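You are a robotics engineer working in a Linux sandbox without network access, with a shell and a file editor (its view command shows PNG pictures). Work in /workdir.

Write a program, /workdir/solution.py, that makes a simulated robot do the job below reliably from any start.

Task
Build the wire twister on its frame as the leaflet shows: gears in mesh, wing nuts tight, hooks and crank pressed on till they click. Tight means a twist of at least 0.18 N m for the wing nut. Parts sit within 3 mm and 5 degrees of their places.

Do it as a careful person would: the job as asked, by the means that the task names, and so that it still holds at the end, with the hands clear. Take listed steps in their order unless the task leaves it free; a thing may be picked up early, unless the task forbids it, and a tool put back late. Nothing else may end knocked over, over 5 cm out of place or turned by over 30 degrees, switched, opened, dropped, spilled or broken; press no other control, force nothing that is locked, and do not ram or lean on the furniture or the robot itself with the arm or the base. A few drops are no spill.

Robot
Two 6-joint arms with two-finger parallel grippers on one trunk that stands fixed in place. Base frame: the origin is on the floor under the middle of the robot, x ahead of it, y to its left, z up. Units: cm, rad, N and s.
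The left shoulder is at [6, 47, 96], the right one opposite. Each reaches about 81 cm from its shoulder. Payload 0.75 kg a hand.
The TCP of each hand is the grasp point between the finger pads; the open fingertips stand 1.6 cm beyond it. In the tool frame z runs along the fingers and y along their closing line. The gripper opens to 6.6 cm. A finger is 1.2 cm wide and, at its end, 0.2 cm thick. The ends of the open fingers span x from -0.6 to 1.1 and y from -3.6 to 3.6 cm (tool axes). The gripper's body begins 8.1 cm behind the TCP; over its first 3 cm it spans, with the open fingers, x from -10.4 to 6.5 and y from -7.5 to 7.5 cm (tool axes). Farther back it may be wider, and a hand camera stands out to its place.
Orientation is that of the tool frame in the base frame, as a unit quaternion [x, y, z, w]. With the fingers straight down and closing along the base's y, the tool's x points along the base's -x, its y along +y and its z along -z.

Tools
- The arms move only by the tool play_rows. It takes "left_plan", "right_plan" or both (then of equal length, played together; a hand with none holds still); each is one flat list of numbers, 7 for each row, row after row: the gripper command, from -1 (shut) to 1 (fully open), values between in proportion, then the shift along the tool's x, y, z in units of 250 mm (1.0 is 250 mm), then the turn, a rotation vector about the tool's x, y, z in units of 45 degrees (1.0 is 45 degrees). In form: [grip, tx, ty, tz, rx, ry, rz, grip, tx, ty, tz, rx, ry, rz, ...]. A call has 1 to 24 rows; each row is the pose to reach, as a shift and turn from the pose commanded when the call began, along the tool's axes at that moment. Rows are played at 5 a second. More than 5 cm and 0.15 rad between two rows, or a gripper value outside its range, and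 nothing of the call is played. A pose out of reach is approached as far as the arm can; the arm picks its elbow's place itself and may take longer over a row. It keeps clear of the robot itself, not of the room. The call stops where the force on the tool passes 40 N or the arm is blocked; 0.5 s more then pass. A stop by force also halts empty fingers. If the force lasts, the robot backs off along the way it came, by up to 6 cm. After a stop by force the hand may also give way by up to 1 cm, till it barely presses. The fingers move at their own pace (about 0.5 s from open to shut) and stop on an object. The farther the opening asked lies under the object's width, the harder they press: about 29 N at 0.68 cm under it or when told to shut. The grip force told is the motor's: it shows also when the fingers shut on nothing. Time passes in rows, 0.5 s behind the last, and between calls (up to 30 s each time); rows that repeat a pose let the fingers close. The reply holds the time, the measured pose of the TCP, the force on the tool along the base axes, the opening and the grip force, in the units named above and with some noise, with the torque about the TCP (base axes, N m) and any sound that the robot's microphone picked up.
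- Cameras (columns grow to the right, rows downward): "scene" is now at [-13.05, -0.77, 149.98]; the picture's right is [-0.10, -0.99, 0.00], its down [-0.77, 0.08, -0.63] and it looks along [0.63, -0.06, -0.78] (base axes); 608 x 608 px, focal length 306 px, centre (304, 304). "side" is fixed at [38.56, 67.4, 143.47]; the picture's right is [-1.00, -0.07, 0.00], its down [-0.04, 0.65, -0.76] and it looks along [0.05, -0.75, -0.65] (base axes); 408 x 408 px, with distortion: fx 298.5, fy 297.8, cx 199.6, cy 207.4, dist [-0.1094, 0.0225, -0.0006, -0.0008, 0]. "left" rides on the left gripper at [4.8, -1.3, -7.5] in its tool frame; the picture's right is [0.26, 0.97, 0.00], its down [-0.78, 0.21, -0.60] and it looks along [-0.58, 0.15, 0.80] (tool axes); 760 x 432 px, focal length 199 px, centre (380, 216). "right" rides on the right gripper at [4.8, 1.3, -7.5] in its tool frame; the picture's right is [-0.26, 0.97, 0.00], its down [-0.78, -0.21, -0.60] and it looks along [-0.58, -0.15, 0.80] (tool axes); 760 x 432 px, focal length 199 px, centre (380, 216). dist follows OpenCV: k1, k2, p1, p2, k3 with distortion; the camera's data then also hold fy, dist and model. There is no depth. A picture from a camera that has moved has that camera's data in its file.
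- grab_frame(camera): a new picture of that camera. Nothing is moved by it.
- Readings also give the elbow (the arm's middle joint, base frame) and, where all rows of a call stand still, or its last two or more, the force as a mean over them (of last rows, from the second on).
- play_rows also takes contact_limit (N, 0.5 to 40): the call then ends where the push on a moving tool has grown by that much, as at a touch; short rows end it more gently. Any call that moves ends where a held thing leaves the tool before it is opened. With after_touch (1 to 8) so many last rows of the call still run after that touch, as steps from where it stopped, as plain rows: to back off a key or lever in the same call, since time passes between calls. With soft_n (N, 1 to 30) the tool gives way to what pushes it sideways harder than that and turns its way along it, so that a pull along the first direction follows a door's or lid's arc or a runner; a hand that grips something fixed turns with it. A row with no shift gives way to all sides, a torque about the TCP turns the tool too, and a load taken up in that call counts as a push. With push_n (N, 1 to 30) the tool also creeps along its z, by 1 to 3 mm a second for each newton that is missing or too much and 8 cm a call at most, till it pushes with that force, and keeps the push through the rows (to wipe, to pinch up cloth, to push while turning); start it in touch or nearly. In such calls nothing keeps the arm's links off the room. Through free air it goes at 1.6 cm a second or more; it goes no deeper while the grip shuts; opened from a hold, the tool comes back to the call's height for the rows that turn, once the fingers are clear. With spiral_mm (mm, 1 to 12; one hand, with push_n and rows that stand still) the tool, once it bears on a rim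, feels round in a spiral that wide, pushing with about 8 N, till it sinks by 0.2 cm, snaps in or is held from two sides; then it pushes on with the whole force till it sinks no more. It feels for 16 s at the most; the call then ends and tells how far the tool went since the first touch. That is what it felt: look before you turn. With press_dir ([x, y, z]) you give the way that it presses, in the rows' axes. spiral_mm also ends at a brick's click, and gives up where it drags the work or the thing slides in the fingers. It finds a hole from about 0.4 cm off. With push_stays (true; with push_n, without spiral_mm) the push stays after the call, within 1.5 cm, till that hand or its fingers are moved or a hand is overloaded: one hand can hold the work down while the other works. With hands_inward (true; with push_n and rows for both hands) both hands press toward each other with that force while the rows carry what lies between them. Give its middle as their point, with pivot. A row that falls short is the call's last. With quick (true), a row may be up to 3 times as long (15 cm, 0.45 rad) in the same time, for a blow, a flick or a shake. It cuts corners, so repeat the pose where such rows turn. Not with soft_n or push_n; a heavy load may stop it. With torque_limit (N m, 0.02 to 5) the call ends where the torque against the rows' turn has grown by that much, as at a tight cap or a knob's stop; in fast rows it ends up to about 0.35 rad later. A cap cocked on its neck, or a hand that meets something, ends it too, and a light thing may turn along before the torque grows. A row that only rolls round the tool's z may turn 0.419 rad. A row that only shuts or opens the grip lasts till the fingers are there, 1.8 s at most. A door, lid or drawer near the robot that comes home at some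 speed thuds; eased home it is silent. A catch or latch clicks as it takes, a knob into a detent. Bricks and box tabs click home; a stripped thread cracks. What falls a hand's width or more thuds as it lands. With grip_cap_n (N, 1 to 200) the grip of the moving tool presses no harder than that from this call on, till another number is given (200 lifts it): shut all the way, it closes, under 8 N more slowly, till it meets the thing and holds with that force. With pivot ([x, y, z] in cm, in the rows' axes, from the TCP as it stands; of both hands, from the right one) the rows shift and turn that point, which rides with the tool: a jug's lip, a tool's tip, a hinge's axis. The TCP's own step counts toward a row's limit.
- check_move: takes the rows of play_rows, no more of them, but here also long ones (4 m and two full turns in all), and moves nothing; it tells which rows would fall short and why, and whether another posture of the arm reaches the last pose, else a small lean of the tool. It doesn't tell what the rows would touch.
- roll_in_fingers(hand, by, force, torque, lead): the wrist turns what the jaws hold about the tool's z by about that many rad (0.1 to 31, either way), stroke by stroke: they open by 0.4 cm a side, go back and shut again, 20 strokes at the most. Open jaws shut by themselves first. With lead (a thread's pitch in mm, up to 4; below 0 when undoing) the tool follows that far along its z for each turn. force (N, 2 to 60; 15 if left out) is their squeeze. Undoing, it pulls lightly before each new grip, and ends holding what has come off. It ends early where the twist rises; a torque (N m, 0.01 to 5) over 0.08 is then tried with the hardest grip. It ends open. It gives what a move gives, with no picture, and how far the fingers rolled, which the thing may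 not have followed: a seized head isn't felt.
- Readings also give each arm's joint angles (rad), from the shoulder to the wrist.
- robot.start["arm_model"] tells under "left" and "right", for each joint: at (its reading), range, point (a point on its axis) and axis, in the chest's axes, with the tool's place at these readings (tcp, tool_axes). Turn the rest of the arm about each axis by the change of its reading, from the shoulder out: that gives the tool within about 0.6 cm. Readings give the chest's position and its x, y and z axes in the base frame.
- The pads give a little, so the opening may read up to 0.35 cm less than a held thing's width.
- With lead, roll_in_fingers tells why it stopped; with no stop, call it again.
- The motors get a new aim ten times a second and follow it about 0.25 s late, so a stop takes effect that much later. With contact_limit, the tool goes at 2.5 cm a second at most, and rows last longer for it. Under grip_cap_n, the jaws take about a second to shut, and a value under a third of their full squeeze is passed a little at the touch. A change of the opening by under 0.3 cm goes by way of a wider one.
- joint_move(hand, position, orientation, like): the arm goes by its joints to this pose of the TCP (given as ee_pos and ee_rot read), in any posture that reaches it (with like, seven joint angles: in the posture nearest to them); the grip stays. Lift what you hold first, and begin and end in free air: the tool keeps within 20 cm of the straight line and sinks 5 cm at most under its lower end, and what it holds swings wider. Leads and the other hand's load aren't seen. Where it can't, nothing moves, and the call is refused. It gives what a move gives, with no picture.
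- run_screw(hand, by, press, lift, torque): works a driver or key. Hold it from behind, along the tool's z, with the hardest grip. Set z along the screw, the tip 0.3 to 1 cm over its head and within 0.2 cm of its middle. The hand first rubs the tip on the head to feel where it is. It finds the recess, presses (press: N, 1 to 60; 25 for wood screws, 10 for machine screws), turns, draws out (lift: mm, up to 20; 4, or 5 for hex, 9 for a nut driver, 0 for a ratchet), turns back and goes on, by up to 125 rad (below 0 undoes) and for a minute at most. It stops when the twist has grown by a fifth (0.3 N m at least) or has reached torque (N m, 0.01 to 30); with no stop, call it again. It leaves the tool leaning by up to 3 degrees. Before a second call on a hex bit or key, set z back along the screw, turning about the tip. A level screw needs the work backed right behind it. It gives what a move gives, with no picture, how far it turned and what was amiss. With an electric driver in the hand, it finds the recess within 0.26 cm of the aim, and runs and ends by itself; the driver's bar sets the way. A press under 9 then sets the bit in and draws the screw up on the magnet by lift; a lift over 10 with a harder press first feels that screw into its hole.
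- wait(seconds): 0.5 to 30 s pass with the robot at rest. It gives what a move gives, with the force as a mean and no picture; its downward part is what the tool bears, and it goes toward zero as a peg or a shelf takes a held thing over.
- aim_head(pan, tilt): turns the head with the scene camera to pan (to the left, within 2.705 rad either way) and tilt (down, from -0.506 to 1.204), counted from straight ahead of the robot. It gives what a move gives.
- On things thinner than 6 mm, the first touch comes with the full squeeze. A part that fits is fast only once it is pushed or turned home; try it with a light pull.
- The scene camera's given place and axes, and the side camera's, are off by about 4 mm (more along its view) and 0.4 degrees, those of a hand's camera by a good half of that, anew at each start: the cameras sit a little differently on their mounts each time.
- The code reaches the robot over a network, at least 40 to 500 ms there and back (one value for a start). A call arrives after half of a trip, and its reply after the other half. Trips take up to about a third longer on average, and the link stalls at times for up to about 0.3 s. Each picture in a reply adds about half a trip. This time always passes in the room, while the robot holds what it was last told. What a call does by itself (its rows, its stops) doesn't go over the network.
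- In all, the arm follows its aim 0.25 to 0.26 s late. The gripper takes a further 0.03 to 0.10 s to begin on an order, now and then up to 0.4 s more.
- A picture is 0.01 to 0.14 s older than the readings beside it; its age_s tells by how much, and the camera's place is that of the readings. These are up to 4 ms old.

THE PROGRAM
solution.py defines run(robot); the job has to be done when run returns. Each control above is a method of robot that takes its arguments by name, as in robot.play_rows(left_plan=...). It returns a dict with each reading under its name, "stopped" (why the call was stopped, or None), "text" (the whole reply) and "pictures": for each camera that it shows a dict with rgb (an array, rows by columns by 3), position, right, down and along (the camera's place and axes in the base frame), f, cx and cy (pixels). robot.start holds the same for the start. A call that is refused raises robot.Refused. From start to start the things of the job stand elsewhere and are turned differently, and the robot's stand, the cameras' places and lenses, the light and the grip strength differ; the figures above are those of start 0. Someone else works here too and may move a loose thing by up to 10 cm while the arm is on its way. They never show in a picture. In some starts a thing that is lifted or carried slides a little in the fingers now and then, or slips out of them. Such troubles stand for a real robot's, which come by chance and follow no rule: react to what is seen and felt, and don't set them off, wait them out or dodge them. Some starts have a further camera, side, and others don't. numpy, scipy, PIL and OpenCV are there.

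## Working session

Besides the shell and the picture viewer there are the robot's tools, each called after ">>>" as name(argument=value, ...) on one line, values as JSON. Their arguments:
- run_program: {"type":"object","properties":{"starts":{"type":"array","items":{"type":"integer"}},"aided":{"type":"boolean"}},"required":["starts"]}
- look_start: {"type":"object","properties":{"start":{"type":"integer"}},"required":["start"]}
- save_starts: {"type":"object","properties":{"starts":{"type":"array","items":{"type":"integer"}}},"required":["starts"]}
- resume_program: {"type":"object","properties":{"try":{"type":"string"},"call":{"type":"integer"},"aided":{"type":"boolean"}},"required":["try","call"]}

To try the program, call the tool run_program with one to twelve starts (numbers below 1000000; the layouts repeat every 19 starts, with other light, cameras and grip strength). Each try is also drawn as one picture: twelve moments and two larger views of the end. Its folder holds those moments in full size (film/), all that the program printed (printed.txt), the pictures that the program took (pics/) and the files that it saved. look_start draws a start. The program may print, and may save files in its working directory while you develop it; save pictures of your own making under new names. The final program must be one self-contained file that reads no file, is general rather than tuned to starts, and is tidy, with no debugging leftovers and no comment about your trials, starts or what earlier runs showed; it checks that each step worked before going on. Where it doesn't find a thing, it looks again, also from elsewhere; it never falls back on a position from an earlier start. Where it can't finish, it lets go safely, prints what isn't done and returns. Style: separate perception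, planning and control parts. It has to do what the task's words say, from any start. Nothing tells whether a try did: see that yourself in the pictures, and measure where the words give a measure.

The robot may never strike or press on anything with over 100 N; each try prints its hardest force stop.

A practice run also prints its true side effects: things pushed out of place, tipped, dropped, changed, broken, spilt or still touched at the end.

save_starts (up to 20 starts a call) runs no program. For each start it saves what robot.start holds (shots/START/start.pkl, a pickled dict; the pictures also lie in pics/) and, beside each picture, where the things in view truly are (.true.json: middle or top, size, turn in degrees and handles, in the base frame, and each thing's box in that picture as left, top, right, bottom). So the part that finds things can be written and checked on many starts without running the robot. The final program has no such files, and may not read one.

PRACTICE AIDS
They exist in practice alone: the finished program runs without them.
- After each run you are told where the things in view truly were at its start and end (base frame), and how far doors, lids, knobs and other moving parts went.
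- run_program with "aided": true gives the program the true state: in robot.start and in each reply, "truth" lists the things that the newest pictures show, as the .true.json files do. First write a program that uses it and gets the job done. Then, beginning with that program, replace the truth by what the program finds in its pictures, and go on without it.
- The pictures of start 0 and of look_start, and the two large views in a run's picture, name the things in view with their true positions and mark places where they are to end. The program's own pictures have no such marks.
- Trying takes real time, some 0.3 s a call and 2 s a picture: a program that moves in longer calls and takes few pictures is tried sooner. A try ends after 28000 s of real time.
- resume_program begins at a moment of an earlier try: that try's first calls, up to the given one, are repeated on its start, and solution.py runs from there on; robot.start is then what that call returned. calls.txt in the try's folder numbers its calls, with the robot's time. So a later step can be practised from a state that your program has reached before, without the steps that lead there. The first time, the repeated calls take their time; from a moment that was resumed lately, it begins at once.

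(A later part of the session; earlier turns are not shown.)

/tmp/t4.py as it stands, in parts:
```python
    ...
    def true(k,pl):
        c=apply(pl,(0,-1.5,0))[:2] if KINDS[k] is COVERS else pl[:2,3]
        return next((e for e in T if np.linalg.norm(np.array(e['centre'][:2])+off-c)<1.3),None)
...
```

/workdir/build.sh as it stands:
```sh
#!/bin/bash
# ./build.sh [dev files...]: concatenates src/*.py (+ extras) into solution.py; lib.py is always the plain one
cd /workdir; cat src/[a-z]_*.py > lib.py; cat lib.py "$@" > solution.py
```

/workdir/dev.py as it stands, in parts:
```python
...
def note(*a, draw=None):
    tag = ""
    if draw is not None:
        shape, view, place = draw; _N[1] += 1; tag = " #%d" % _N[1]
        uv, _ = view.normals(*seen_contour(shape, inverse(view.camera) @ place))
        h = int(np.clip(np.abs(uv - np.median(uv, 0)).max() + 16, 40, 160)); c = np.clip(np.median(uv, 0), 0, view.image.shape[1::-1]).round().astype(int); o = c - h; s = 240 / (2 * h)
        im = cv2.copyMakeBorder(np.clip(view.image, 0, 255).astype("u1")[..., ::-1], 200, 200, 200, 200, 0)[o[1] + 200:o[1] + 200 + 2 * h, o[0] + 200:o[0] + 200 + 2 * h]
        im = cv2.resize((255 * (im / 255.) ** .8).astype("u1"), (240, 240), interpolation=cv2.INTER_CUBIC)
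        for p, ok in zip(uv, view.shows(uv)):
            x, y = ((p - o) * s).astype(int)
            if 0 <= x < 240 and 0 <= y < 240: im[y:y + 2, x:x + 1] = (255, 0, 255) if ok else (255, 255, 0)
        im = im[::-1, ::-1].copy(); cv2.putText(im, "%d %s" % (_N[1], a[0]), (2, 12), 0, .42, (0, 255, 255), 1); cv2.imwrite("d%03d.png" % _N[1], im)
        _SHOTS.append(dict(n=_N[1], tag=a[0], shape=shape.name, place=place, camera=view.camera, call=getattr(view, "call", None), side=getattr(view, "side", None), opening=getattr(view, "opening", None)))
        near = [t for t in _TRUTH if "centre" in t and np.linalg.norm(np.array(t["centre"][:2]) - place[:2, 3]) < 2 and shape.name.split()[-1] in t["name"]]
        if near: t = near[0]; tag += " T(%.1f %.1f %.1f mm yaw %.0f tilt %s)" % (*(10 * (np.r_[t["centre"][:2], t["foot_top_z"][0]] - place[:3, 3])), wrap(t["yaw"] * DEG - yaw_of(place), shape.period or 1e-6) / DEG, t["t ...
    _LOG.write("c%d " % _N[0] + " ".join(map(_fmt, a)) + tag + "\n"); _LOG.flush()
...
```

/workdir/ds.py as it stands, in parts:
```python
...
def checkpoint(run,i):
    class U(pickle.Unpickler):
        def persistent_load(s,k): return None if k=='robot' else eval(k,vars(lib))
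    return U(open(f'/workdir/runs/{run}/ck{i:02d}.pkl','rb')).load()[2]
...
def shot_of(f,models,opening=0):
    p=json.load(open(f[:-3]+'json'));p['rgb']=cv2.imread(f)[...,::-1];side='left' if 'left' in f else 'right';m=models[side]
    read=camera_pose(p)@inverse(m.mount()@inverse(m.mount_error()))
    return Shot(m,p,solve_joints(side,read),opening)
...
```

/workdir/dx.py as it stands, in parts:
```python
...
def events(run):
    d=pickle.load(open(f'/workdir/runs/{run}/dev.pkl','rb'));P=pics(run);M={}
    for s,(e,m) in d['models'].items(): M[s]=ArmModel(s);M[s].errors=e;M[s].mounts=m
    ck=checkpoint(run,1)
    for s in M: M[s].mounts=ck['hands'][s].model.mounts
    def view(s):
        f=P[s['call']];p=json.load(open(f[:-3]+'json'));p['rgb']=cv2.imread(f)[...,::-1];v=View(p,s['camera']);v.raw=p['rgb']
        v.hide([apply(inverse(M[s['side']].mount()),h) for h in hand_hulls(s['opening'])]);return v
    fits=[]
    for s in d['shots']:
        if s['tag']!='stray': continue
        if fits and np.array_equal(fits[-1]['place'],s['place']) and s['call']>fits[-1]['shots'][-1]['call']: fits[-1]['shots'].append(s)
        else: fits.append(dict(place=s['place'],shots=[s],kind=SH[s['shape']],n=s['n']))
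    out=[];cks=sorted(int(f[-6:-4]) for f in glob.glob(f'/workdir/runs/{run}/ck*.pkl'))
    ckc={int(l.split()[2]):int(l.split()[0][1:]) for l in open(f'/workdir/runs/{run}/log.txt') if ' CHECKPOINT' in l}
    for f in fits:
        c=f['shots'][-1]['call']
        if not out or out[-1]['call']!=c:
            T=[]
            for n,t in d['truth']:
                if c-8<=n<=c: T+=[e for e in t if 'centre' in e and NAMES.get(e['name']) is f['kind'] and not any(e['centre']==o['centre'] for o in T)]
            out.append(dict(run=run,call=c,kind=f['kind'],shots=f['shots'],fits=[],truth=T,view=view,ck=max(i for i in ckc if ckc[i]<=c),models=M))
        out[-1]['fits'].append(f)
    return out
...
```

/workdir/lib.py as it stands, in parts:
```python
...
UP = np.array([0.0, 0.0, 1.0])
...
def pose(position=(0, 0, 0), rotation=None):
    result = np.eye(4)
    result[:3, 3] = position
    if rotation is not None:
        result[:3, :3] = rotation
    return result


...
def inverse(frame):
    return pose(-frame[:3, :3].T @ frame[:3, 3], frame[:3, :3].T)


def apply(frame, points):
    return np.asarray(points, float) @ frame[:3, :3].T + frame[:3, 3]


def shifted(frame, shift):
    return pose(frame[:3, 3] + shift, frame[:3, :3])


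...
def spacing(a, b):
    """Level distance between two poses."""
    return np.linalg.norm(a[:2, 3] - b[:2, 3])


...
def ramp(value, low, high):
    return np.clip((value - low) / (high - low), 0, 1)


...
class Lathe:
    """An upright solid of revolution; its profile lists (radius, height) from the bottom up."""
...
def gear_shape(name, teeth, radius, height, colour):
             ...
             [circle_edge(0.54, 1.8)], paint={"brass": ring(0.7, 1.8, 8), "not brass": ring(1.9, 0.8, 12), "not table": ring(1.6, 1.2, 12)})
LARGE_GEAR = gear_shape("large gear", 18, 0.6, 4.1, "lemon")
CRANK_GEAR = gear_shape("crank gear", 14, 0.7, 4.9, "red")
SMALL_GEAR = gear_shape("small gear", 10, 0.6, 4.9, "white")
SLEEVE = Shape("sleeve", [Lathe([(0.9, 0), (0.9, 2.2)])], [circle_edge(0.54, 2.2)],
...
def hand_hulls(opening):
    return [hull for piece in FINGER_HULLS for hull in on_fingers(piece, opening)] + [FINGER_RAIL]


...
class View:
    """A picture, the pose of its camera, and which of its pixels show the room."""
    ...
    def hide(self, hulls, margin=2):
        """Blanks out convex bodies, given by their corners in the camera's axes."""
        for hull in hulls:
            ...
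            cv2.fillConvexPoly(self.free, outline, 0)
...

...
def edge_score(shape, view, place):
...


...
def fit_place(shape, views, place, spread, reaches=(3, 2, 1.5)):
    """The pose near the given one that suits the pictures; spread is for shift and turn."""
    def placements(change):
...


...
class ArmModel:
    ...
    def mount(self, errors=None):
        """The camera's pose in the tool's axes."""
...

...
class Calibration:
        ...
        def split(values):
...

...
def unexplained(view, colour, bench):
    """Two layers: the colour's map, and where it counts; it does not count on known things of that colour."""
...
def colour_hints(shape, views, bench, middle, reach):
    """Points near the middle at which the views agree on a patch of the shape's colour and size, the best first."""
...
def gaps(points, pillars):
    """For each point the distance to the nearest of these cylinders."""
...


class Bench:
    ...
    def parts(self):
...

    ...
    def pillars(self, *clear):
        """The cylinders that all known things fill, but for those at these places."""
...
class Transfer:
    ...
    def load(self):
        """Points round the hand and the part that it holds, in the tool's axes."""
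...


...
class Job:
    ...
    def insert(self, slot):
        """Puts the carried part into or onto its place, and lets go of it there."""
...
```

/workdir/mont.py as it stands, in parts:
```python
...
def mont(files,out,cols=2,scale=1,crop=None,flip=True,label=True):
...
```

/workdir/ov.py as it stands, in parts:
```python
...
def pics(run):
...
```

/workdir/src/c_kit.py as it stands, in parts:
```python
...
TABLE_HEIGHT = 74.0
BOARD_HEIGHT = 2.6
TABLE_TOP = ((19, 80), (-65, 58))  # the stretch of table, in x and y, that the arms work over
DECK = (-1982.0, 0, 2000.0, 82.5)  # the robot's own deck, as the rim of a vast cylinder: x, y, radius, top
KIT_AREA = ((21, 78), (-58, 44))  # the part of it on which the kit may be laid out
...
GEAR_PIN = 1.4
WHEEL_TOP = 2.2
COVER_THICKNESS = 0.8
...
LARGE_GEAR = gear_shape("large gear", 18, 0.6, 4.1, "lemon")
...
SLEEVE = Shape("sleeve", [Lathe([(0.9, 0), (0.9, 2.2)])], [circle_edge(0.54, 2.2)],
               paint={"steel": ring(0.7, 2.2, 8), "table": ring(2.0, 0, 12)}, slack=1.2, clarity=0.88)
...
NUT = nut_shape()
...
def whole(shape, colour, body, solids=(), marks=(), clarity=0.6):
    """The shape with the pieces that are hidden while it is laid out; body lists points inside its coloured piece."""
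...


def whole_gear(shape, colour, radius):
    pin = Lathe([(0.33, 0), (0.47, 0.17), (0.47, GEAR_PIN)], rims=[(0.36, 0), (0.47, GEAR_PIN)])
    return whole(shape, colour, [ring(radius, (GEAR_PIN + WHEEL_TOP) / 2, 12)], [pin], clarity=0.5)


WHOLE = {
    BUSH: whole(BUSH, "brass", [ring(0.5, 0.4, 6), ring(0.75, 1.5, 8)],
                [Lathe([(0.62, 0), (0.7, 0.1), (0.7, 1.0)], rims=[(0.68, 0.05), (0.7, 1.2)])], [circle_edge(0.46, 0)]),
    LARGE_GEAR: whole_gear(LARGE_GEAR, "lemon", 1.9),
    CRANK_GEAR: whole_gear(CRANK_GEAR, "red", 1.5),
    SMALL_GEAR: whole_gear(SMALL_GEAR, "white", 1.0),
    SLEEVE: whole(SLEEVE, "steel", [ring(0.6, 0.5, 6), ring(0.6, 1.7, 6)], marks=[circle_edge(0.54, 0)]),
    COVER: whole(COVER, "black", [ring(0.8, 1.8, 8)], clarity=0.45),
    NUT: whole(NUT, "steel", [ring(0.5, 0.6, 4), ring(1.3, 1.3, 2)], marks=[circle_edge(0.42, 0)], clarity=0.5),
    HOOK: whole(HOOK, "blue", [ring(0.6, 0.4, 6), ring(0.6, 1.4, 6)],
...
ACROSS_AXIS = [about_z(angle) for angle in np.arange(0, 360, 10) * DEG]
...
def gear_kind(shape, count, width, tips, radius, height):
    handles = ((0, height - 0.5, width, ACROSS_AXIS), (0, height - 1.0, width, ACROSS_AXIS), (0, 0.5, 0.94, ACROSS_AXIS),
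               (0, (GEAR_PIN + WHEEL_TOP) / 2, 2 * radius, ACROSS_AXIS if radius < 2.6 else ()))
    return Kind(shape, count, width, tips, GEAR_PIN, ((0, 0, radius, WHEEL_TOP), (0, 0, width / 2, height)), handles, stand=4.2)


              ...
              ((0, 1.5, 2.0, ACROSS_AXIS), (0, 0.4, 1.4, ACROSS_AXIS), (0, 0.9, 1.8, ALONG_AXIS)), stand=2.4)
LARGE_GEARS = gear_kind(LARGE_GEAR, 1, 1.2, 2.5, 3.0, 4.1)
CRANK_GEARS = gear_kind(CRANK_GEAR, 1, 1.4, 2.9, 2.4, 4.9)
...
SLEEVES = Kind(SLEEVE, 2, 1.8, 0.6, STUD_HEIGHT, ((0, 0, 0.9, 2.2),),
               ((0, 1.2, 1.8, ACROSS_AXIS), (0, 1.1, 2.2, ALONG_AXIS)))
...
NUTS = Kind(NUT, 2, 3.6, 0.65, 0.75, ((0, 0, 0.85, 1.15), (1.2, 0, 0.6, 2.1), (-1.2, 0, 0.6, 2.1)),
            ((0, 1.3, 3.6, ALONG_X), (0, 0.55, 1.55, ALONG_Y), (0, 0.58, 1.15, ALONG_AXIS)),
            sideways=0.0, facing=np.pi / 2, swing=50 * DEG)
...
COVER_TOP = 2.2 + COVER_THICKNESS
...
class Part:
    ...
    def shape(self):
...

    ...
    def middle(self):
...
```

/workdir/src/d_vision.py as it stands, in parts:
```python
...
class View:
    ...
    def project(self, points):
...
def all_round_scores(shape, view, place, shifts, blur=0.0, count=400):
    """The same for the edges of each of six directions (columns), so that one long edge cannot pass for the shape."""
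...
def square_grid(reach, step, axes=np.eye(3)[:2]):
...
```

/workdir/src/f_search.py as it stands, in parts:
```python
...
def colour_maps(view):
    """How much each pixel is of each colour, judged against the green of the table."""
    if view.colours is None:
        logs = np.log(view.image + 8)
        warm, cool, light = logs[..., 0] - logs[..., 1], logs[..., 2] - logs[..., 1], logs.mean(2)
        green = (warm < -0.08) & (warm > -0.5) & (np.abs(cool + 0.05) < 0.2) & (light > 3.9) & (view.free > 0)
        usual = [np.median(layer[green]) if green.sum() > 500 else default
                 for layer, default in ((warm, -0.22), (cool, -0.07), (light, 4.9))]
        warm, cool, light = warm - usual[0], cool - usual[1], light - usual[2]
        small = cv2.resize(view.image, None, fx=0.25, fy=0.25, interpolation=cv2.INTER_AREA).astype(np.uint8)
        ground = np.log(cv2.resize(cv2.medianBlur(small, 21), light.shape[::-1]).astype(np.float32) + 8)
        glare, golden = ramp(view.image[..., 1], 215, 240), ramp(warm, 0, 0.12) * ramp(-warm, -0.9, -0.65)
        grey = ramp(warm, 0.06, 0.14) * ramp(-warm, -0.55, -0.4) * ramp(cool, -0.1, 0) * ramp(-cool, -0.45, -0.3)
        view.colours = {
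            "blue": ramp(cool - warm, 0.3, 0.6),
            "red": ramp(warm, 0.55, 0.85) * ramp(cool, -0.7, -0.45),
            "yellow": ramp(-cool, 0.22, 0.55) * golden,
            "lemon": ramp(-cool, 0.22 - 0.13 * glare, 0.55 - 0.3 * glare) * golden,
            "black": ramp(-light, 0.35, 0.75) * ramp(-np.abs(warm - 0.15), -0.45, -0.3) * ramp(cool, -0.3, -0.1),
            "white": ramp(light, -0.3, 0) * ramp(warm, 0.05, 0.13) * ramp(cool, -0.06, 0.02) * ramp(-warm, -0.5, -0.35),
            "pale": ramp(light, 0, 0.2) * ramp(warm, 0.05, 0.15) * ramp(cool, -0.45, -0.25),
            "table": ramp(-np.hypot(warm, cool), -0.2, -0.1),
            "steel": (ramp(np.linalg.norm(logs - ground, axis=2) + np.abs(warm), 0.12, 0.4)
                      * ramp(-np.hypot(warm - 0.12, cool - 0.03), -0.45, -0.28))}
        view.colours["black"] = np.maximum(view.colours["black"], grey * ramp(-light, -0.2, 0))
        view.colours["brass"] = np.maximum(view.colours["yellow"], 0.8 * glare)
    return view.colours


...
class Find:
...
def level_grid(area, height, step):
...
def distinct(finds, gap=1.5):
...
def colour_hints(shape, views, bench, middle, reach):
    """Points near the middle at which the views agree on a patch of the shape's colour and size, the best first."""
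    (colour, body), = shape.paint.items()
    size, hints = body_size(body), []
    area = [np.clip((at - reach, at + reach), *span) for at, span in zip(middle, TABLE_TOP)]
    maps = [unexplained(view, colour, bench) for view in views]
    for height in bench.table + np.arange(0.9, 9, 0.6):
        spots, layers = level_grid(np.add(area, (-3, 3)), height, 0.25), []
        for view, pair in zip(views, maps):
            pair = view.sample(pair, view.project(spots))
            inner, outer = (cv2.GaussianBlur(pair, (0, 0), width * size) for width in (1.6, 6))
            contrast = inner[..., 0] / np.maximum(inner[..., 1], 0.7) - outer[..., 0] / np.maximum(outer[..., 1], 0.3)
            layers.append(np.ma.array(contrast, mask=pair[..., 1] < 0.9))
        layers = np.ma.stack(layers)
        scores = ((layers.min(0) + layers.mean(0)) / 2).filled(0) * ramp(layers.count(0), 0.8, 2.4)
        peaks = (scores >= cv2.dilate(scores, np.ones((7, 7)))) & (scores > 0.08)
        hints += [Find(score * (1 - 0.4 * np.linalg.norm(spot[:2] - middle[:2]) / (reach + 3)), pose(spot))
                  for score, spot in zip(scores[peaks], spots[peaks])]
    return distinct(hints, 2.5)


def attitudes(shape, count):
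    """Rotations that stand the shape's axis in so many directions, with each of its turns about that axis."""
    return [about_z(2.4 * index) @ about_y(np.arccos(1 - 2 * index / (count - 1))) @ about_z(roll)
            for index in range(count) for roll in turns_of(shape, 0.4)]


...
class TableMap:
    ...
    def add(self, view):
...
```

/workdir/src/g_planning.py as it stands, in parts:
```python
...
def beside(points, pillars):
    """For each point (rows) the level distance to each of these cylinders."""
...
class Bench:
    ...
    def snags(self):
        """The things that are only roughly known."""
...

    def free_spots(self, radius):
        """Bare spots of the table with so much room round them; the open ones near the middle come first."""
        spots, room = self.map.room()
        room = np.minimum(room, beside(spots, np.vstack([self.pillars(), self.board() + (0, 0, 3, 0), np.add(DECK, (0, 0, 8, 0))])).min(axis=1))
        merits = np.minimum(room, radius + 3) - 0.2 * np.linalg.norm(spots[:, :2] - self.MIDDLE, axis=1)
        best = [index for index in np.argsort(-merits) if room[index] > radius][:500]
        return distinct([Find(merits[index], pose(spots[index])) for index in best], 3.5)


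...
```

```bash
cd /workdir && cat > /tmp/e6.py <<'E'
import sys;sys.path.insert(0,'/workdir')
from dx import *
import lib,re
def mk(top):
    lib.WHEEL_TOP=top
    return {'large gear':gear_shape("large gear",18,.6,4.1,"lemon"),'crank gear':gear_shape("crank gear",14,.7,4.9,"red"),'small gear':gear_shape("small gear",10,.6,4.9,"white")}
A,B=mk(2.2),mk(2.38);out={}
for run in ['035_start%d'%i for i in (32,33,34,36,40,43)]:
    d=pickle.load(open(f'runs/{run}/dev.pkl','rb'));P=pics(run);M={s:h.model for s,h in checkpoint(run,1)['hands'].items()}
    def view(s):
        f=P[s['call']];p=json.load(open(f[:-3]+'json'));p['rgb']=cv2.imread(f)[...,::-1];v=View(p,s['camera'])
        v.hide([apply(inverse(M[s['side']].mount()),h) for h in hand_hulls(s['opening'])]);return v
    S=d['shots']
    for a,s in zip(S,S[1:]):
        if s['shape'] in A and s['tag'] in('hover','slot'):
            V=[view(a),view(s)] if s['tag']=='hover' else [view(s)];r=[]
            T=[e for n,t in d['truth'] if n==s['call'] for e in t if 'centre' in e and e['name']==s['shape'] and np.linalg.norm(np.array(e['centre'][:2])-s['place'][:2,3])<1.5]
            if not T: continue
            for m in (A,B):
                sh=m[s['shape']];p=fit_place(sh,V,s['place'],[.3,.3,.3,.002,.002,.1]);r+=[edge_score(sh,V[-1],p),10*(T[0]['foot_top_z'][0]-p[2,3])]
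            out.setdefault((s['shape'],s['tag']),[]).append(r+[10*(T[0]['foot_top_z'][0]-s['place'][2,3])])
np.set_printoptions(precision=2,suppress=True)
for k,v in out.items(): print(k,len(v),np.mean(v,0),np.std(v,0))
E
python3 /tmp/e6.py; grep -h -A12 "PLAN large" runs/035_start3[2346]/log.txt | grep "closed\|pressed\|slot\|held" | cut -c1-150
```

```text
('large gear', 'hover') 5 [ 0.72 -1.33  0.76  0.64 -1.19] [0.01 0.8  0.01 0.79 0.74]
('large gear', 'slot') 6 [ 0.7  -0.97  0.77  0.96 -0.26] [0.02 0.77 0.02 0.75 0.56]
('small gear', 'hover') 15 [ 0.67 -0.6   0.75  1.   -0.47] [0.03 1.03 0.04 1.01 0.64]
('small gear', 'slot') 17 [ 0.64 -0.41  0.71  1.45 -0.26] [0.06 0.58 0.04 0.6  0.56]
('crank gear', 'hover') 5 [ 0.67 -0.6   0.68  1.62 -0.52] [0.01 0.76 0.01 0.88 0.61]
('crank gear', 'slot') 6 [ 0.68 -0.24  0.74  1.73 -0.24] [0.02 0.62 0.03 0.68 0.56]
c347 closed 1.04 [0.2 0.1 0.6 mm -0.2 -0.2 0.1 deg] [ 1.72 -0.01  3.84]
c350 held 1.04 0.39 [0.2 0.0 0.0 mm -0.0 0.0 0.0 deg] #48 T(-0.3 -0.6 -2.1 mm yaw -0 tilt 1)
c353 pressed [-0.8 -0.3 -0.5 mm -0.3 0.2 -0.1 deg]
c357 slot 0.84 [1.5 1.0 0.0 mm 0.0 -0.0 9.9 deg] #51 T(-1.8 -1.4 -0.8 mm yaw -0 tilt 0)
c158 closed 1.06 [0.3 0.0 -0.8 mm -0.1 0.1 0.2 deg] [ 1.63 -0.01  4.02]
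c161 held 1.06 0.53 [0.0 -0.2 0.1 mm 0.0 -0.0 -0.0 deg] #33 T(3.9 3.1 -2.4 mm yaw 1 tilt 0)
c166 pressed [-1.4 -1.3 -0.2 mm -0.3 0.2 -0.3 deg]
c170 slot 1.06 [1.4 0.8 0.0 mm 0.0 -0.0 0.8 deg] #36 T(4.1 2.5 -1.1 mm yaw 1 tilt 0)
c171 closed 1.07 [0.9 0.7 1.0 mm 0.2 -0.3 -0.2 deg] [1.75 0.04 3.79]
c174 held 1.07 0.53 [-0.0 -0.2 0.0 mm 0.0 -0.0 -0.0 deg] #33 T(-8.7 -11.1 -0.6 mm yaw -0 tilt 0)
c179 pressed [-0.5 0.3 -0.4 mm -0.2 0.1 0.2 deg]
c183 slot 1.10 [1.5 0.2 -0.0 mm -0.0 0.0 16.2 deg] #36 T(-8.1 -10.6 0.2 mm yaw -0 tilt 0)
c168 closed 1.05 [-0.2 -0.5 -0.2 mm -0.1 0.3 0.0 deg] [ 1.83 -0.03  3.87]
c171 held 1.05 0.56 [0.1 -0.1 0.1 mm 0.0 0.0 0.0 deg] #33 T(0.2 -1.9 -2.0 mm yaw 0 tilt 0)
c175 pressed [-0.8 -1.2 -1.3 mm -0.3 0.3 0.0 deg]
c179 slot 1.09 [1.5 1.2 0.0 mm 0.0 -0.0 11.9 deg] #36 T(-1.4 -2.4 -0.3 mm yaw -0 tilt 0)
```

```bash
cd /workdir && python3 - <<'E'
def sub(f,a,b):
    s=open(f).read(); assert s.count(a)==1,(f,a,s.count(a))
    open(f,'w').write(s.replace(a,b))
k='src/c_kit.py'
sub(k,'WHEEL_TOP = 2.2','WHEEL_TOP = 2.33')
sub(k,'Lathe([(0.33, 0), (0.47, 0.17), (0.47, GEAR_PIN)], rims=[(0.36, 0), (0.47, GEAR_PIN)])','Lathe([(0.29, 0), (0.43, 0.17), (0.43, GEAR_PIN)], rims=[(0.32, 0), (0.43, GEAR_PIN)])')
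sub(k,'(0, 0.5, 0.94, ACROSS_AXIS)','(0, 0.5, 0.9, ACROSS_AXIS)')
sub(k,'gear_kind(LARGE_GEAR, 1, 1.2, 2.5,','gear_kind(LARGE_GEAR, 1, 1.2, 2.6,')
E
./build.sh dev.py; cat > /tmp/e7.py <<'E'
import sys;sys.path.insert(0,'/workdir')
from dx import *
from mont import mont
def wide(run,call):
    P=pics(run);M={s:h.model for s,h in checkpoint(run,1)['hands'].items()}
    return [shot_of(P[c],M,6.6) for c in sorted(P) if c<=call][-3:]
if __name__=='__main__':
  ims=[]
  for run,call,ck,pt in (('037_start54',501,12,(50.3,-10.5,77.7)),('037_start53',447,14,(48,-8.4,74.8))):
    b=checkpoint(run,ck)['bench']
    for s in wide(run,call):
        v=s.view();u=unexplained(v,'steel',b);c=v.project(np.array(pt)).astype(int);h=70
        for im in (s.picture['rgb'][...,::-1],np.dstack([u[...,0]*255,u[...,0]*255,np.maximum(u[...,0],.4*(1-u[...,1]))*255]).astype('u1')):
            im=cv2.copyMakeBorder(np.ascontiguousarray(im),200,200,200,200,0)[c[1]+200-h:c[1]+200+h,c[0]+200-h:c[0]+200+h]
            ims.append(cv2.resize(im,(240,240),interpolation=cv2.INTER_CUBIC)[::-1,::-1].copy())
  mont(ims,'/workdir/v/a.png',6,flip=False)
E
python3 /tmp/e7.py
```

```text
(no output)
```

View /workdir/v/a.png

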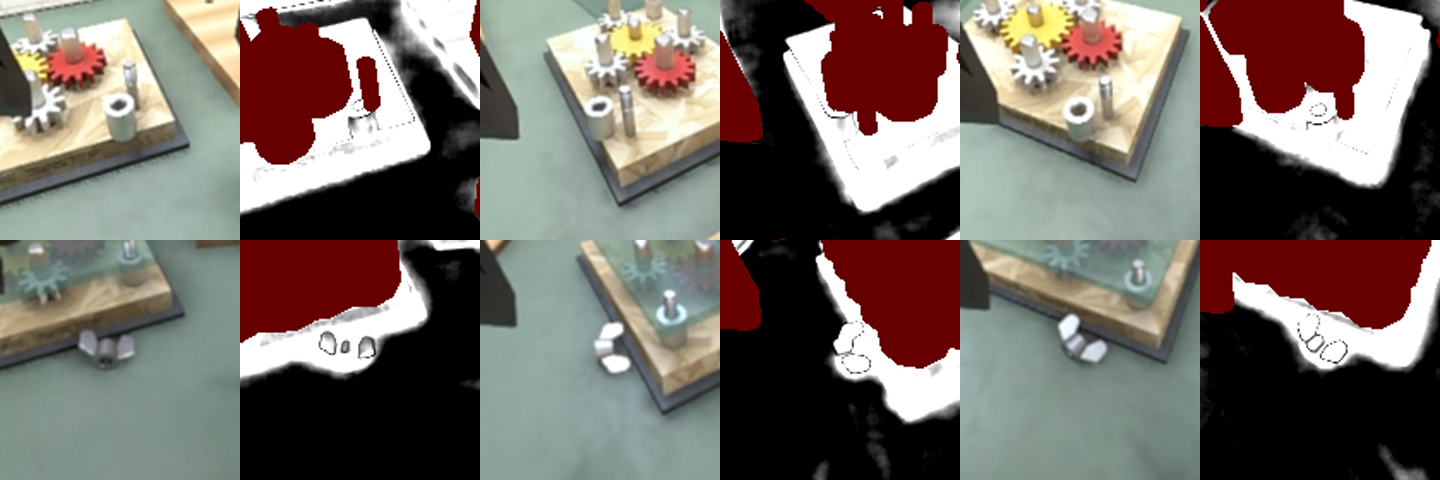

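```bash
cd /workdir && python3 - <<'E'
def sub(f,a,b):
    s=open(f).read(); assert s.count(a)==1,(f,a,s.count(a))
    open(f,'w').write(s.replace(a,b))
k='src/c_kit.py'
sub(k,'whole(SLEEVE, "steel"','whole(SLEEVE, "metal"')
sub(k,'whole(NUT, "steel"','whole(NUT, "metal"')
f='src/f_search.py'
sub(f,'''        view.colours["brass"] =''','''        view.colours["metal"] = view.colours["steel"] * ramp(cool - warm, -0.34, -0.22)
        view.colours["brass"] =''')
sub(f,'''def attitudes(''','''def upright_hints(kind, views, bench, middle, reach):
    """Points near the middle at which the views show an unknown part of this kind standing, the best first."""
    core, hints, known = kind.shape.core or kind.shape, [], bench.pillars()
    for height in bench.table + np.array([0, COVER_THICKNESS, STAND_HEIGHT, BOARD_HEIGHT, BOARD_HEIGHT + COVER_TOP]):
        place, shifts = pose((*middle[:2], height)), square_grid(reach, 0.14)
        shifts = shifts[gaps(place[:3, 3] + shifts + 0.5 * UP, known) > 0.2]
        scores = np.mean([all_round_scores(core, view, place, shifts, 1.0, 60).min(1) for view in views], axis=0)
        hints.append(Find(scores.max(), shifted(place, shifts[scores.argmax()] + UP)))
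    return distinct(hints)


def attitudes(''')
sub(k,'BOARD_HEIGHT = 2.6\n','BOARD_HEIGHT = 2.6\nSTAND_HEIGHT = 1.8  # of the rack and the tray in which bushes and gears are laid out\n')
E
./build.sh dev.py; python3 - <<'E'
import json,glob
t=json.load(open(glob.glob('/workdir/shots/0/**/*scene*.true.json',recursive=True)[0]));t=t if isinstance(t,list) else t['things']
print([(e['name'],e.get('size'),e.get('foot_top_z')) for e in t if 'rack' in e['name'] or 'tray' in e['name'] or 'bush' in e['name']][:4])
E
grep -h "INJECT\|hints" runs/03[67]_start*/log.txt | grep -A1 "INJECT.*\(sleeve\|nut\)" | cut -c1-150; grep -l "INJECT.*\(sleeve\|nut\)" runs/03[67]_start*/log.txt; grep -c "INJECT.*\(sleeve\|nut\)" runs/03[67]_start*/log.txt | grep -v :0
```

```text
[('flanged bush', [2.0, 2.0, 1.8], [74.6, 76.4]), ('flanged bush', [2.0, 2.0, 1.8], [74.6, 76.4]), ('flanged bush', [2.0, 2.0, 1.8], [74.6, 76.4]), ('flanged bush', [2.0, 2.0, 1.8], [74.6, 76.4])]
c515 INJECT far sleeve 0.66 0 [61.93 11.85 79.97]
c534 hints sleeve [61.9  10.38 76.07] ((0.28 [61.9   2.88 77.37]) (0.24 [62.9  11.88 76.77]) (0.23 [65.65 21.38 82.77]) (0.20 [59.15 10.88 79.77]))
--
c409 INJECT far sleeve 0.85 0 [61.49  5.99 81.14]
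c433 hints sleeve [61.45  4.46 75.93] ((0.36 [66.7  13.46 75.43]) (0.35 [61.95  2.96 76.63]) (0.27 [55.45  7.71 82.63]) (0.24 [62.7  -0.79 76.03]))
c537 INJECT near sleeve 0.58 0 [43.57 -8.08 79.78]
c552 hints sleeve [44.96 -8.8  75.93] ((0.36 [43.46 -7.55 74.83]) (0.33 [ 49.21 -13.8   74.83]) (0.32 [39.46 -6.8  74.83]) (0.32 [ 41.21 -10.05  82.63
--
c868 INJECT near wing nut 0.00 -30 [ 35.97 -11.84  76.65]
c883 hints wing nut [ 35.87 -11.92  75.93] ((0.61 [ 35.62 -12.17  74.83]) (0.35 [39.37 -6.17 74.83]) (0.29 [36.37 -6.67 80.23]) (0.28 [41.87 -4.92 74.
c1049 INJECT far wing nut 0.33 0 [42.34  0.8  77.61]
c1064 hints wing nut [43.41  1.68 75.93] ((0.40 [44.66 -1.57 74.83]) (0.40 [41.41  2.68 81.43]) (0.36 [49.16  0.43 74.83]) (0.33 [41.66 -4.57 75.43]))
--
c356 INJECT near sleeve 0.63 30 [48.8  -7.05 80.06]
c371 hints sleeve [50.1  -7.96 76.01] ((0.37 [47.6  -7.71 74.91]) (0.33 [ 50.35 -12.96  74.91]) (0.30 [ 47.85 -13.71  82.11]) (0.23 [ 47.35 -11.21  80
c427 INJECT near wing nut 0.77 30 [49.1  -9.28 82.49]
c447 hints wing nut [50.47 -9.52 76.01] ((0.38 [ 50.47 -13.27  74.91]) (0.33 [ 47.97 -12.02  79.71]) (0.30 [48.22 -8.52 74.91]) (0.27 [44.47 -0.52 82.
--
c388 INJECT far sleeve 0.00 -40 [49.92 14.8  76.46]
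c407 hints sleeve [49.93 14.71 76.07] ((0.56 [50.93 15.46 74.97]) (0.23 [56.18  7.96 82.17]) (0.23 [43.43  5.46 75.57]) (0.23 [44.18 11.46 74.97]))
c481 INJECT near sleeve 0.87 0 [ 50.31 -10.6   82.13]
c501 hints sleeve [ 51.34 -11.65  76.07] ((0.36 [ 49.59 -14.15  74.97]) (0.29 [ 51.34 -19.9   74.97]) (0.27 [49.84 -5.9  81.57]) (0.24 [ 48.34 -19.15 
runs/036_start47/log.txt
runs/036_start49/log.txt
runs/037_start53/log.txt
runs/037_start54/log.txt
runs/036_start47/log.txt:1
runs/036_start49/log.txt:4
runs/037_start53/log.txt:2
runs/037_start54/log.txt:2
```

```bash
cd /workdir && sed -i 's/^STAND_HEIGHT = 1.8/STAND_HEIGHT = 1.9/' src/c_kit.py && ./build.sh dev.py && cat > /tmp/e8.py <<'E'
import sys;sys.path.insert(0,'/workdir');sys.path.insert(0,'/tmp')
from e7 import *
import re
def hunts():
  for run in RUNS[:-1]:
    L=open(f'runs/{run}/log.txt').read().split('\n');d=pickle.load(open(f'runs/{run}/dev.pkl','rb'));ck=0;inj=None
    for l in L:
        if ' CHECKPOINT' in l: ck=int(l.split()[2])
        if ' INJECT' in l: inj=l
        m=re.match(r'c(\d+) hints ([a-z ]+) \[([^\]]+)\]',l)
        if m and inj:
            inj=None;c=int(m[1]);k=SH[m[2]];mid=np.array(m[3].split(),float);b=checkpoint(run,ck)['bench']
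            T=[e for n,t in d['truth'] if c-8<=n<=c for e in t if 'centre' in e and NAMES.get(e['name']) is k]
            T=[e for e in T if not any(p.kind is k and spacing(p.place,pose(e['centre']))<1.3 for p in b.parts())] or T
            if not T: continue
            t=min(T,key=lambda e:spacing(pose(e['centre']),pose(mid)))
            S=[e for n,tt in d['truth'] if c-8<=n<=c for e in tt if 'centre' in e and NAMES.get(e['name']) is k and e is not t and e['centre']!=t['centre']]
            b.loose=[p for p in b.loose if p.kind is not k or any(spacing(p.place,pose(e['centre']))<1.3 for e in S)]
            yield run,c,k,mid,b,t
if __name__=='__main__':
  for run,c,k,mid,b,t in hunts():
    if len(sys.argv)>1 and k.shape.name.split()[0] not in sys.argv[1].split(','): continue
    V=[s.view() for s in wide(run,c)];t0=time.time();f=lambda H:' '.join('%.2f%s'%(h.score,'*(%.1f)'%(h.place[2,3]-t['centre'][2]) if spacing(h.place,pose(t['centre']))<1.7 else '') for h in H[:5])
    print(run[-2:],c,k.shape.name[:6],t['centre'],t['tilt'],'off %.1f'%spacing(pose(mid),pose(t['centre'])),'|',f(colour_hints(WHOLE[k.shape],V,b,mid,11)),'|',f(upright_hints(k,V,b,mid,7)) if k in (SLEEVES,NUTS) else '','%.0fs'%(time.time()-t0),flush=True)
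E
python3 /tmp/e8.py
```

```text
47 129 bush [46.7, 1.3, 74.9] 0 off 1.4 | 0.66*(0.7) 0.32 0.21 0.20 0.18 |  1s
47 232 bush [49.0, 13.6, 74.9] 180 off 5.8 | 0.57*(0.1) 0.31 0.21 0.19 0.17 |  0s
47 310 large  [68.3, -24.4, 77.9] 27 off 0.8 | 0.58*(-1.1) 0.51 0.13 0.13 0.08 |  1s
47 383 small  [59.8, -10.3, 79.1] 0 off 1.1 | 0.44*(0.1) 0.28 0.23 0.22 0.21 |  0s
47 456 crank  [55.3, -17.9, 75.9] 126 off 6.9 | 0.45*(0.9) 0.07 |  0s
47 534 sleeve [61.8, 12.2, 75.9] 0 off 1.8 | 0.37 0.28 0.26 0.26 0.24 | 0.56*(-0.0) 0.16 0.09 0.05 2s
48 160 bush [38.3, 18.5, 75.7] 44 off 0.4 | 0.48*(0.4) 0.32 0.28 0.25 0.23 |  1s
48 220 bush [42.7, 13.2, 74.9] 75 off 0.5 | 0.47*(-0.0) 0.34 0.33 0.19 0.17 |  1s
48 402 small  [60.5, -18.2, 75.5] 116 off 4.7 | 0.34*(0.6) 0.25 0.24 0.23 0.20 |  1s
48 560 small  [60.4, -9.0, 79.0] 11 off 0.9 | 0.40 0.31 0.31*(1.3) 0.26 0.26 |  1s
48 769 small  [42.2, -4.3, 75.5] 116 off 8.1 | 0.37*(0.6) 0.27 0.25 0.21 0.21 |  0s
49 153 bush [54.1, -3.1, 77.5] 0 off 1.4 | 0.22 0.22 0.22 0.22 0.21*(0.3) |  0s
49 281 small  [58.7, -10.1, 79.1] 0 off 2.0 | 0.39*(-0.7) 0.28 0.24 0.24 0.21 |  0s
49 372 crank  [59.0, -8.6, 78.8] 34 off 2.4 | 0.47*(-1.0) 0.15 0.12 0.10 |  0s
49 433 sleeve [66.6, 13.5, 74.9] 90 off 10.4 | 0.43 0.37*(0.5) 0.30 0.30 0.28 | 0.15 0.14 0.11 0.10 0.09 2s
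49 552 sleeve [44.6, -6.8, 74.9] 90 off 2.0 | 0.48*(-0.1) 0.40 0.38 0.38 0.38 | 0.16 0.11 0.10 3s
49 830 cover [56.2, -3.1, 81.9] 0 off 0.2 | 0.46 0.17 0.14 0.14 0.12 |  0s
49 883 wing n [36.1, -12.1, 75.0] 0 off 0.3 | 0.61*(-0.2) 0.30 0.27 0.27 0.25 | 0.48*(-0.1) 0.11 3s
49 1064 wing n [45.3, -1.3, 74.6] 117 off 3.5 | 0.47 0.41 0.39 0.34 0.30 | 0.38 0.14 3s
50 297 bush [43.6, 0.7, 74.9] 180 off 6.6 | 0.40*(-0.1) 0.27 0.26 0.24 0.21 |  1s
50 389 bush [53.1, -5.6, 77.1] 31 off 0.5 | 0.39*(0.1) 0.28 0.23 0.22 0.22 |  1s
50 449 bush [49.6, 5.9, 74.9] 75 off 2.0 | 0.55*(-0.1) 0.28 0.27 0.22 0.22 |  0s
51 244 small  [64.9, -16.3, 75.5] 116 off 15.3 | 0.31 0.29 0.29 0.26 0.25 |  0s
51 414 small  [59.6, -10.6, 79.1] 0 off 1.7 | 0.40*(0.0) 0.37 0.35 0.32 0.30 |  0s
52 139 bush [44.7, 1.9, 74.9] 180 off 2.3 | 0.60*(-0.1) 0.22 0.21 0.19 0.17 |  1s
53 242 small  [60.0, -20.4, 78.5] 0 off 2.9 | 0.56*(-0.6) 0.42 0.29 0.28 0.28 |  1s
53 371 sleeve [47.6, -7.9, 75.1] 0 off 2.5 | 0.42 0.39*(-0.2) 0.38 0.33 0.31 | 0.53*(-0.1) 0.11 0.10 2s
53 447 wing n [48.3, -8.7, 74.8] 93 off 2.3 | 0.44 0.38*(1.3) 0.34 0.34 0.32 | 0.28 0.07 0.05*(2.8) 0.02*(2.1) 2s
54 141 bush [46.9, 8.8, 74.9] 75 off 0.6 | 0.49*(0.1) 0.12 0.09 0.08 0.07 |  0s
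54 407 sleeve [51.5, 15.6, 74.9] 90 off 1.8 | 0.56*(0.1) 0.26 0.26 0.25 0.23 | 0.16 0.08 0.07 0.04 2s
54 501 sleeve [50.3, -10.5, 77.7] 0 off 1.6 | 0.44 0.33*(-2.7) 0.33 0.33 0.32 | 0.48*(-0.0) 0.25 2s
```

```bash
cd /workdir && python3 - <<'E'
def sub(f,a,b):
    s=open(f).read(); assert s.count(a)==1,(f,a,s.count(a))
    open(f,'w').write(s.replace(a,b))
f='src/f_search.py'
sub(f,'''    for height in bench.table + np.arange(0.9, 9, 0.6):
        spots, layers = level_grid(np.add(area, (-3, 3)), height, 0.25), []
''','''    grid = level_grid(np.add(area, (-3, 3)), 0, 0.25)
    ceiling = bench.heap_height(grid.reshape(-1, 3)).reshape(grid.shape[:2]) + 1.2 * size + 0.6
    for height in bench.table + np.arange(0.9, 9, 0.6):
        spots, layers = grid + height * UP, []
''')
sub(f,'''        peaks = (scores >= cv2.dilate(scores, np.ones((7, 7)))) & (scores > 0.08)''','''        peaks = (scores >= cv2.dilate(scores, np.ones((7, 7)))) & (scores > 0.08) & (height < ceiling)''')
g='src/g_planning.py'
sub(g,'''    def free_spots(self, radius):''','''    def heap_height(self, points):
        """For each point the highest that a fallen thing could rest there."""
        things = np.vstack([self.pillars(), self.snags()])
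        return np.where(beside(points, things) < 0.8, things[:, 3], 0).max(axis=1, initial=self.table)

    def free_spots(self, radius):''')
E
./build.sh dev.py; sed -i "s/else '') for h in H\[:5\])/else '(%.0f,%.0f,%.0f)'%tuple(h.place[:3,3]) if h.score>.3 else '') for h in H[:4])/" /tmp/e8.py; python3 /tmp/e8.py | sed 's/0\.\([0-9][0-9]\)/.\1/g'
```

```text
47 129 bush [46.7, 1.3, 74.9] 0 off 1.4 | .66*(0.7) .32(51,3,77) .21 .20 |  1s
47 232 bush [49.0, 13.6, 74.9] 180 off 5.8 | .57*(0.1) .31(51,3,77) .21 .19 |  1s
47 310 large  [68.3, -24.4, 77.9] 27 off 0.8 | .58*(-1.1) .51(70,-24,78) .08 |  1s
47 383 small  [59.8, -10.3, 79.1] 0 off 1.1 | .44*(-0.5) .27 .21 .18 |  1s
47 456 crank  [55.3, -17.9, 75.9] 126 off 6.9 | .45*(0.9) |  1s
47 534 sleeve [61.8, 12.2, 75.9] 0 off 1.8 | .37(63,4,75) .28 .26 .26 | .56*(-0.0) .16 .09 .05 2s
48 160 bush [38.3, 18.5, 75.7] 44 off 0.4 | .48*(0.4) .32(39,16,76) .28 .25 |  1s
48 220 bush [42.7, 13.2, 74.9] 75 off 0.5 | .47*(-0.0) .34(39,8,75) .33(40,11,75) .17 |  1s
48 402 small  [60.5, -18.2, 75.5] 116 off 4.7 | .34*(0.6) .25 .24 .23 |  1s
48 560 small  [60.4, -9.0, 79.0] 11 off 0.9 | .40(62,-10,77) .31(62,-12,77) .26 .26 |  1s
48 769 small  [42.2, -4.3, 75.5] 116 off 8.1 | .37*(0.6) .27 .25 .21 |  1s
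49 153 bush [54.1, -3.1, 77.5] 0 off 1.4 | .22 .22 .22 .22 |  1s
49 281 small  [58.7, -10.1, 79.1] 0 off 2.0 | .39*(-0.7) .28 .24 .24 |  1s
49 372 crank  [59.0, -8.6, 78.8] 34 off 2.4 | .47*(-1.0) .15 |  1s
49 433 sleeve [66.6, 13.5, 74.9] 90 off 10.4 | .43(60,2,77) .37*(0.5) .30 .30 | .15 .14 .11 .10 2s
49 552 sleeve [44.6, -6.8, 74.9] 90 off 2.0 | .48*(-0.1) .40(49,-14,75) .38(49,-5,75) .38(49,-2,75) | .16 .11 .10 2s
49 830 cover [56.2, -3.1, 81.9] 0 off 0.2 | .14 .14 .12 .12 |  1s
49 883 wing n [36.1, -12.1, 75.0] 0 off 0.3 | .61*(-0.2) .27 .25 .25 | .48*(-0.1) .11 3s
49 1064 wing n [45.3, -1.3, 74.6] 117 off 3.5 | .46*(0.8) .41(49,3,75) .39(49,6,75) .34(49,11,75) | .38(38,6,75) .14 3s
50 297 bush [43.6, 0.7, 74.9] 180 off 6.6 | .40*(-0.1) .27 .26 .24 |  1s
50 389 bush [53.1, -5.6, 77.1] 31 off 0.5 | .39*(0.1) .28 .23 .22 |  1s
50 449 bush [49.6, 5.9, 74.9] 75 off 2.0 | .55*(-0.1) .28 .27 .22 |  1s
51 244 small  [64.9, -16.3, 75.5] 116 off 15.3 | .31(61,-2,77) .29 .29 .26 |  1s
51 414 small  [59.6, -10.6, 79.1] 0 off 1.7 | .38*(-0.6) .35(63,-12,76) .34(66,-17,76) .32(61,-3,77) |  1s
52 139 bush [44.7, 1.9, 74.9] 180 off 2.3 | .60*(-0.1) .21 .19 .19 |  1s
53 242 small  [60.0, -20.4, 78.5] 0 off 2.9 | .56*(-0.6) .42(63,-11,77) .29 .28 |  1s
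53 371 sleeve [47.6, -7.9, 75.1] 0 off 2.5 | .42(50,-13,75) .39*(-0.2) .38(50,-1,75) .33(50,-11,75) | .53*(-0.1) .11 .10 3s
53 447 wing n [48.3, -8.7, 74.8] 93 off 2.3 | .44(50,-13,75) .37*(0.7) .34(50,-2,75) .34(49,-6,75) | .28 .07 .05*(2.8) .02*(2.1) 2s
54 141 bush [46.9, 8.8, 74.9] 75 off 0.6 | .49*(0.1) .12 .09 .07 |  1s
54 407 sleeve [51.5, 15.6, 74.9] 90 off 1.8 | .56*(0.1) .26 .26 .25 | .16 .08 .07 .04 2s
54 501 sleeve [50.3, -10.5, 77.7] 0 off 1.6 | .44(50,-14,75) .33*(-2.7) .33(55,-20,76) .33(50,-5,75) | .48*(-0.0) .25 2s
```

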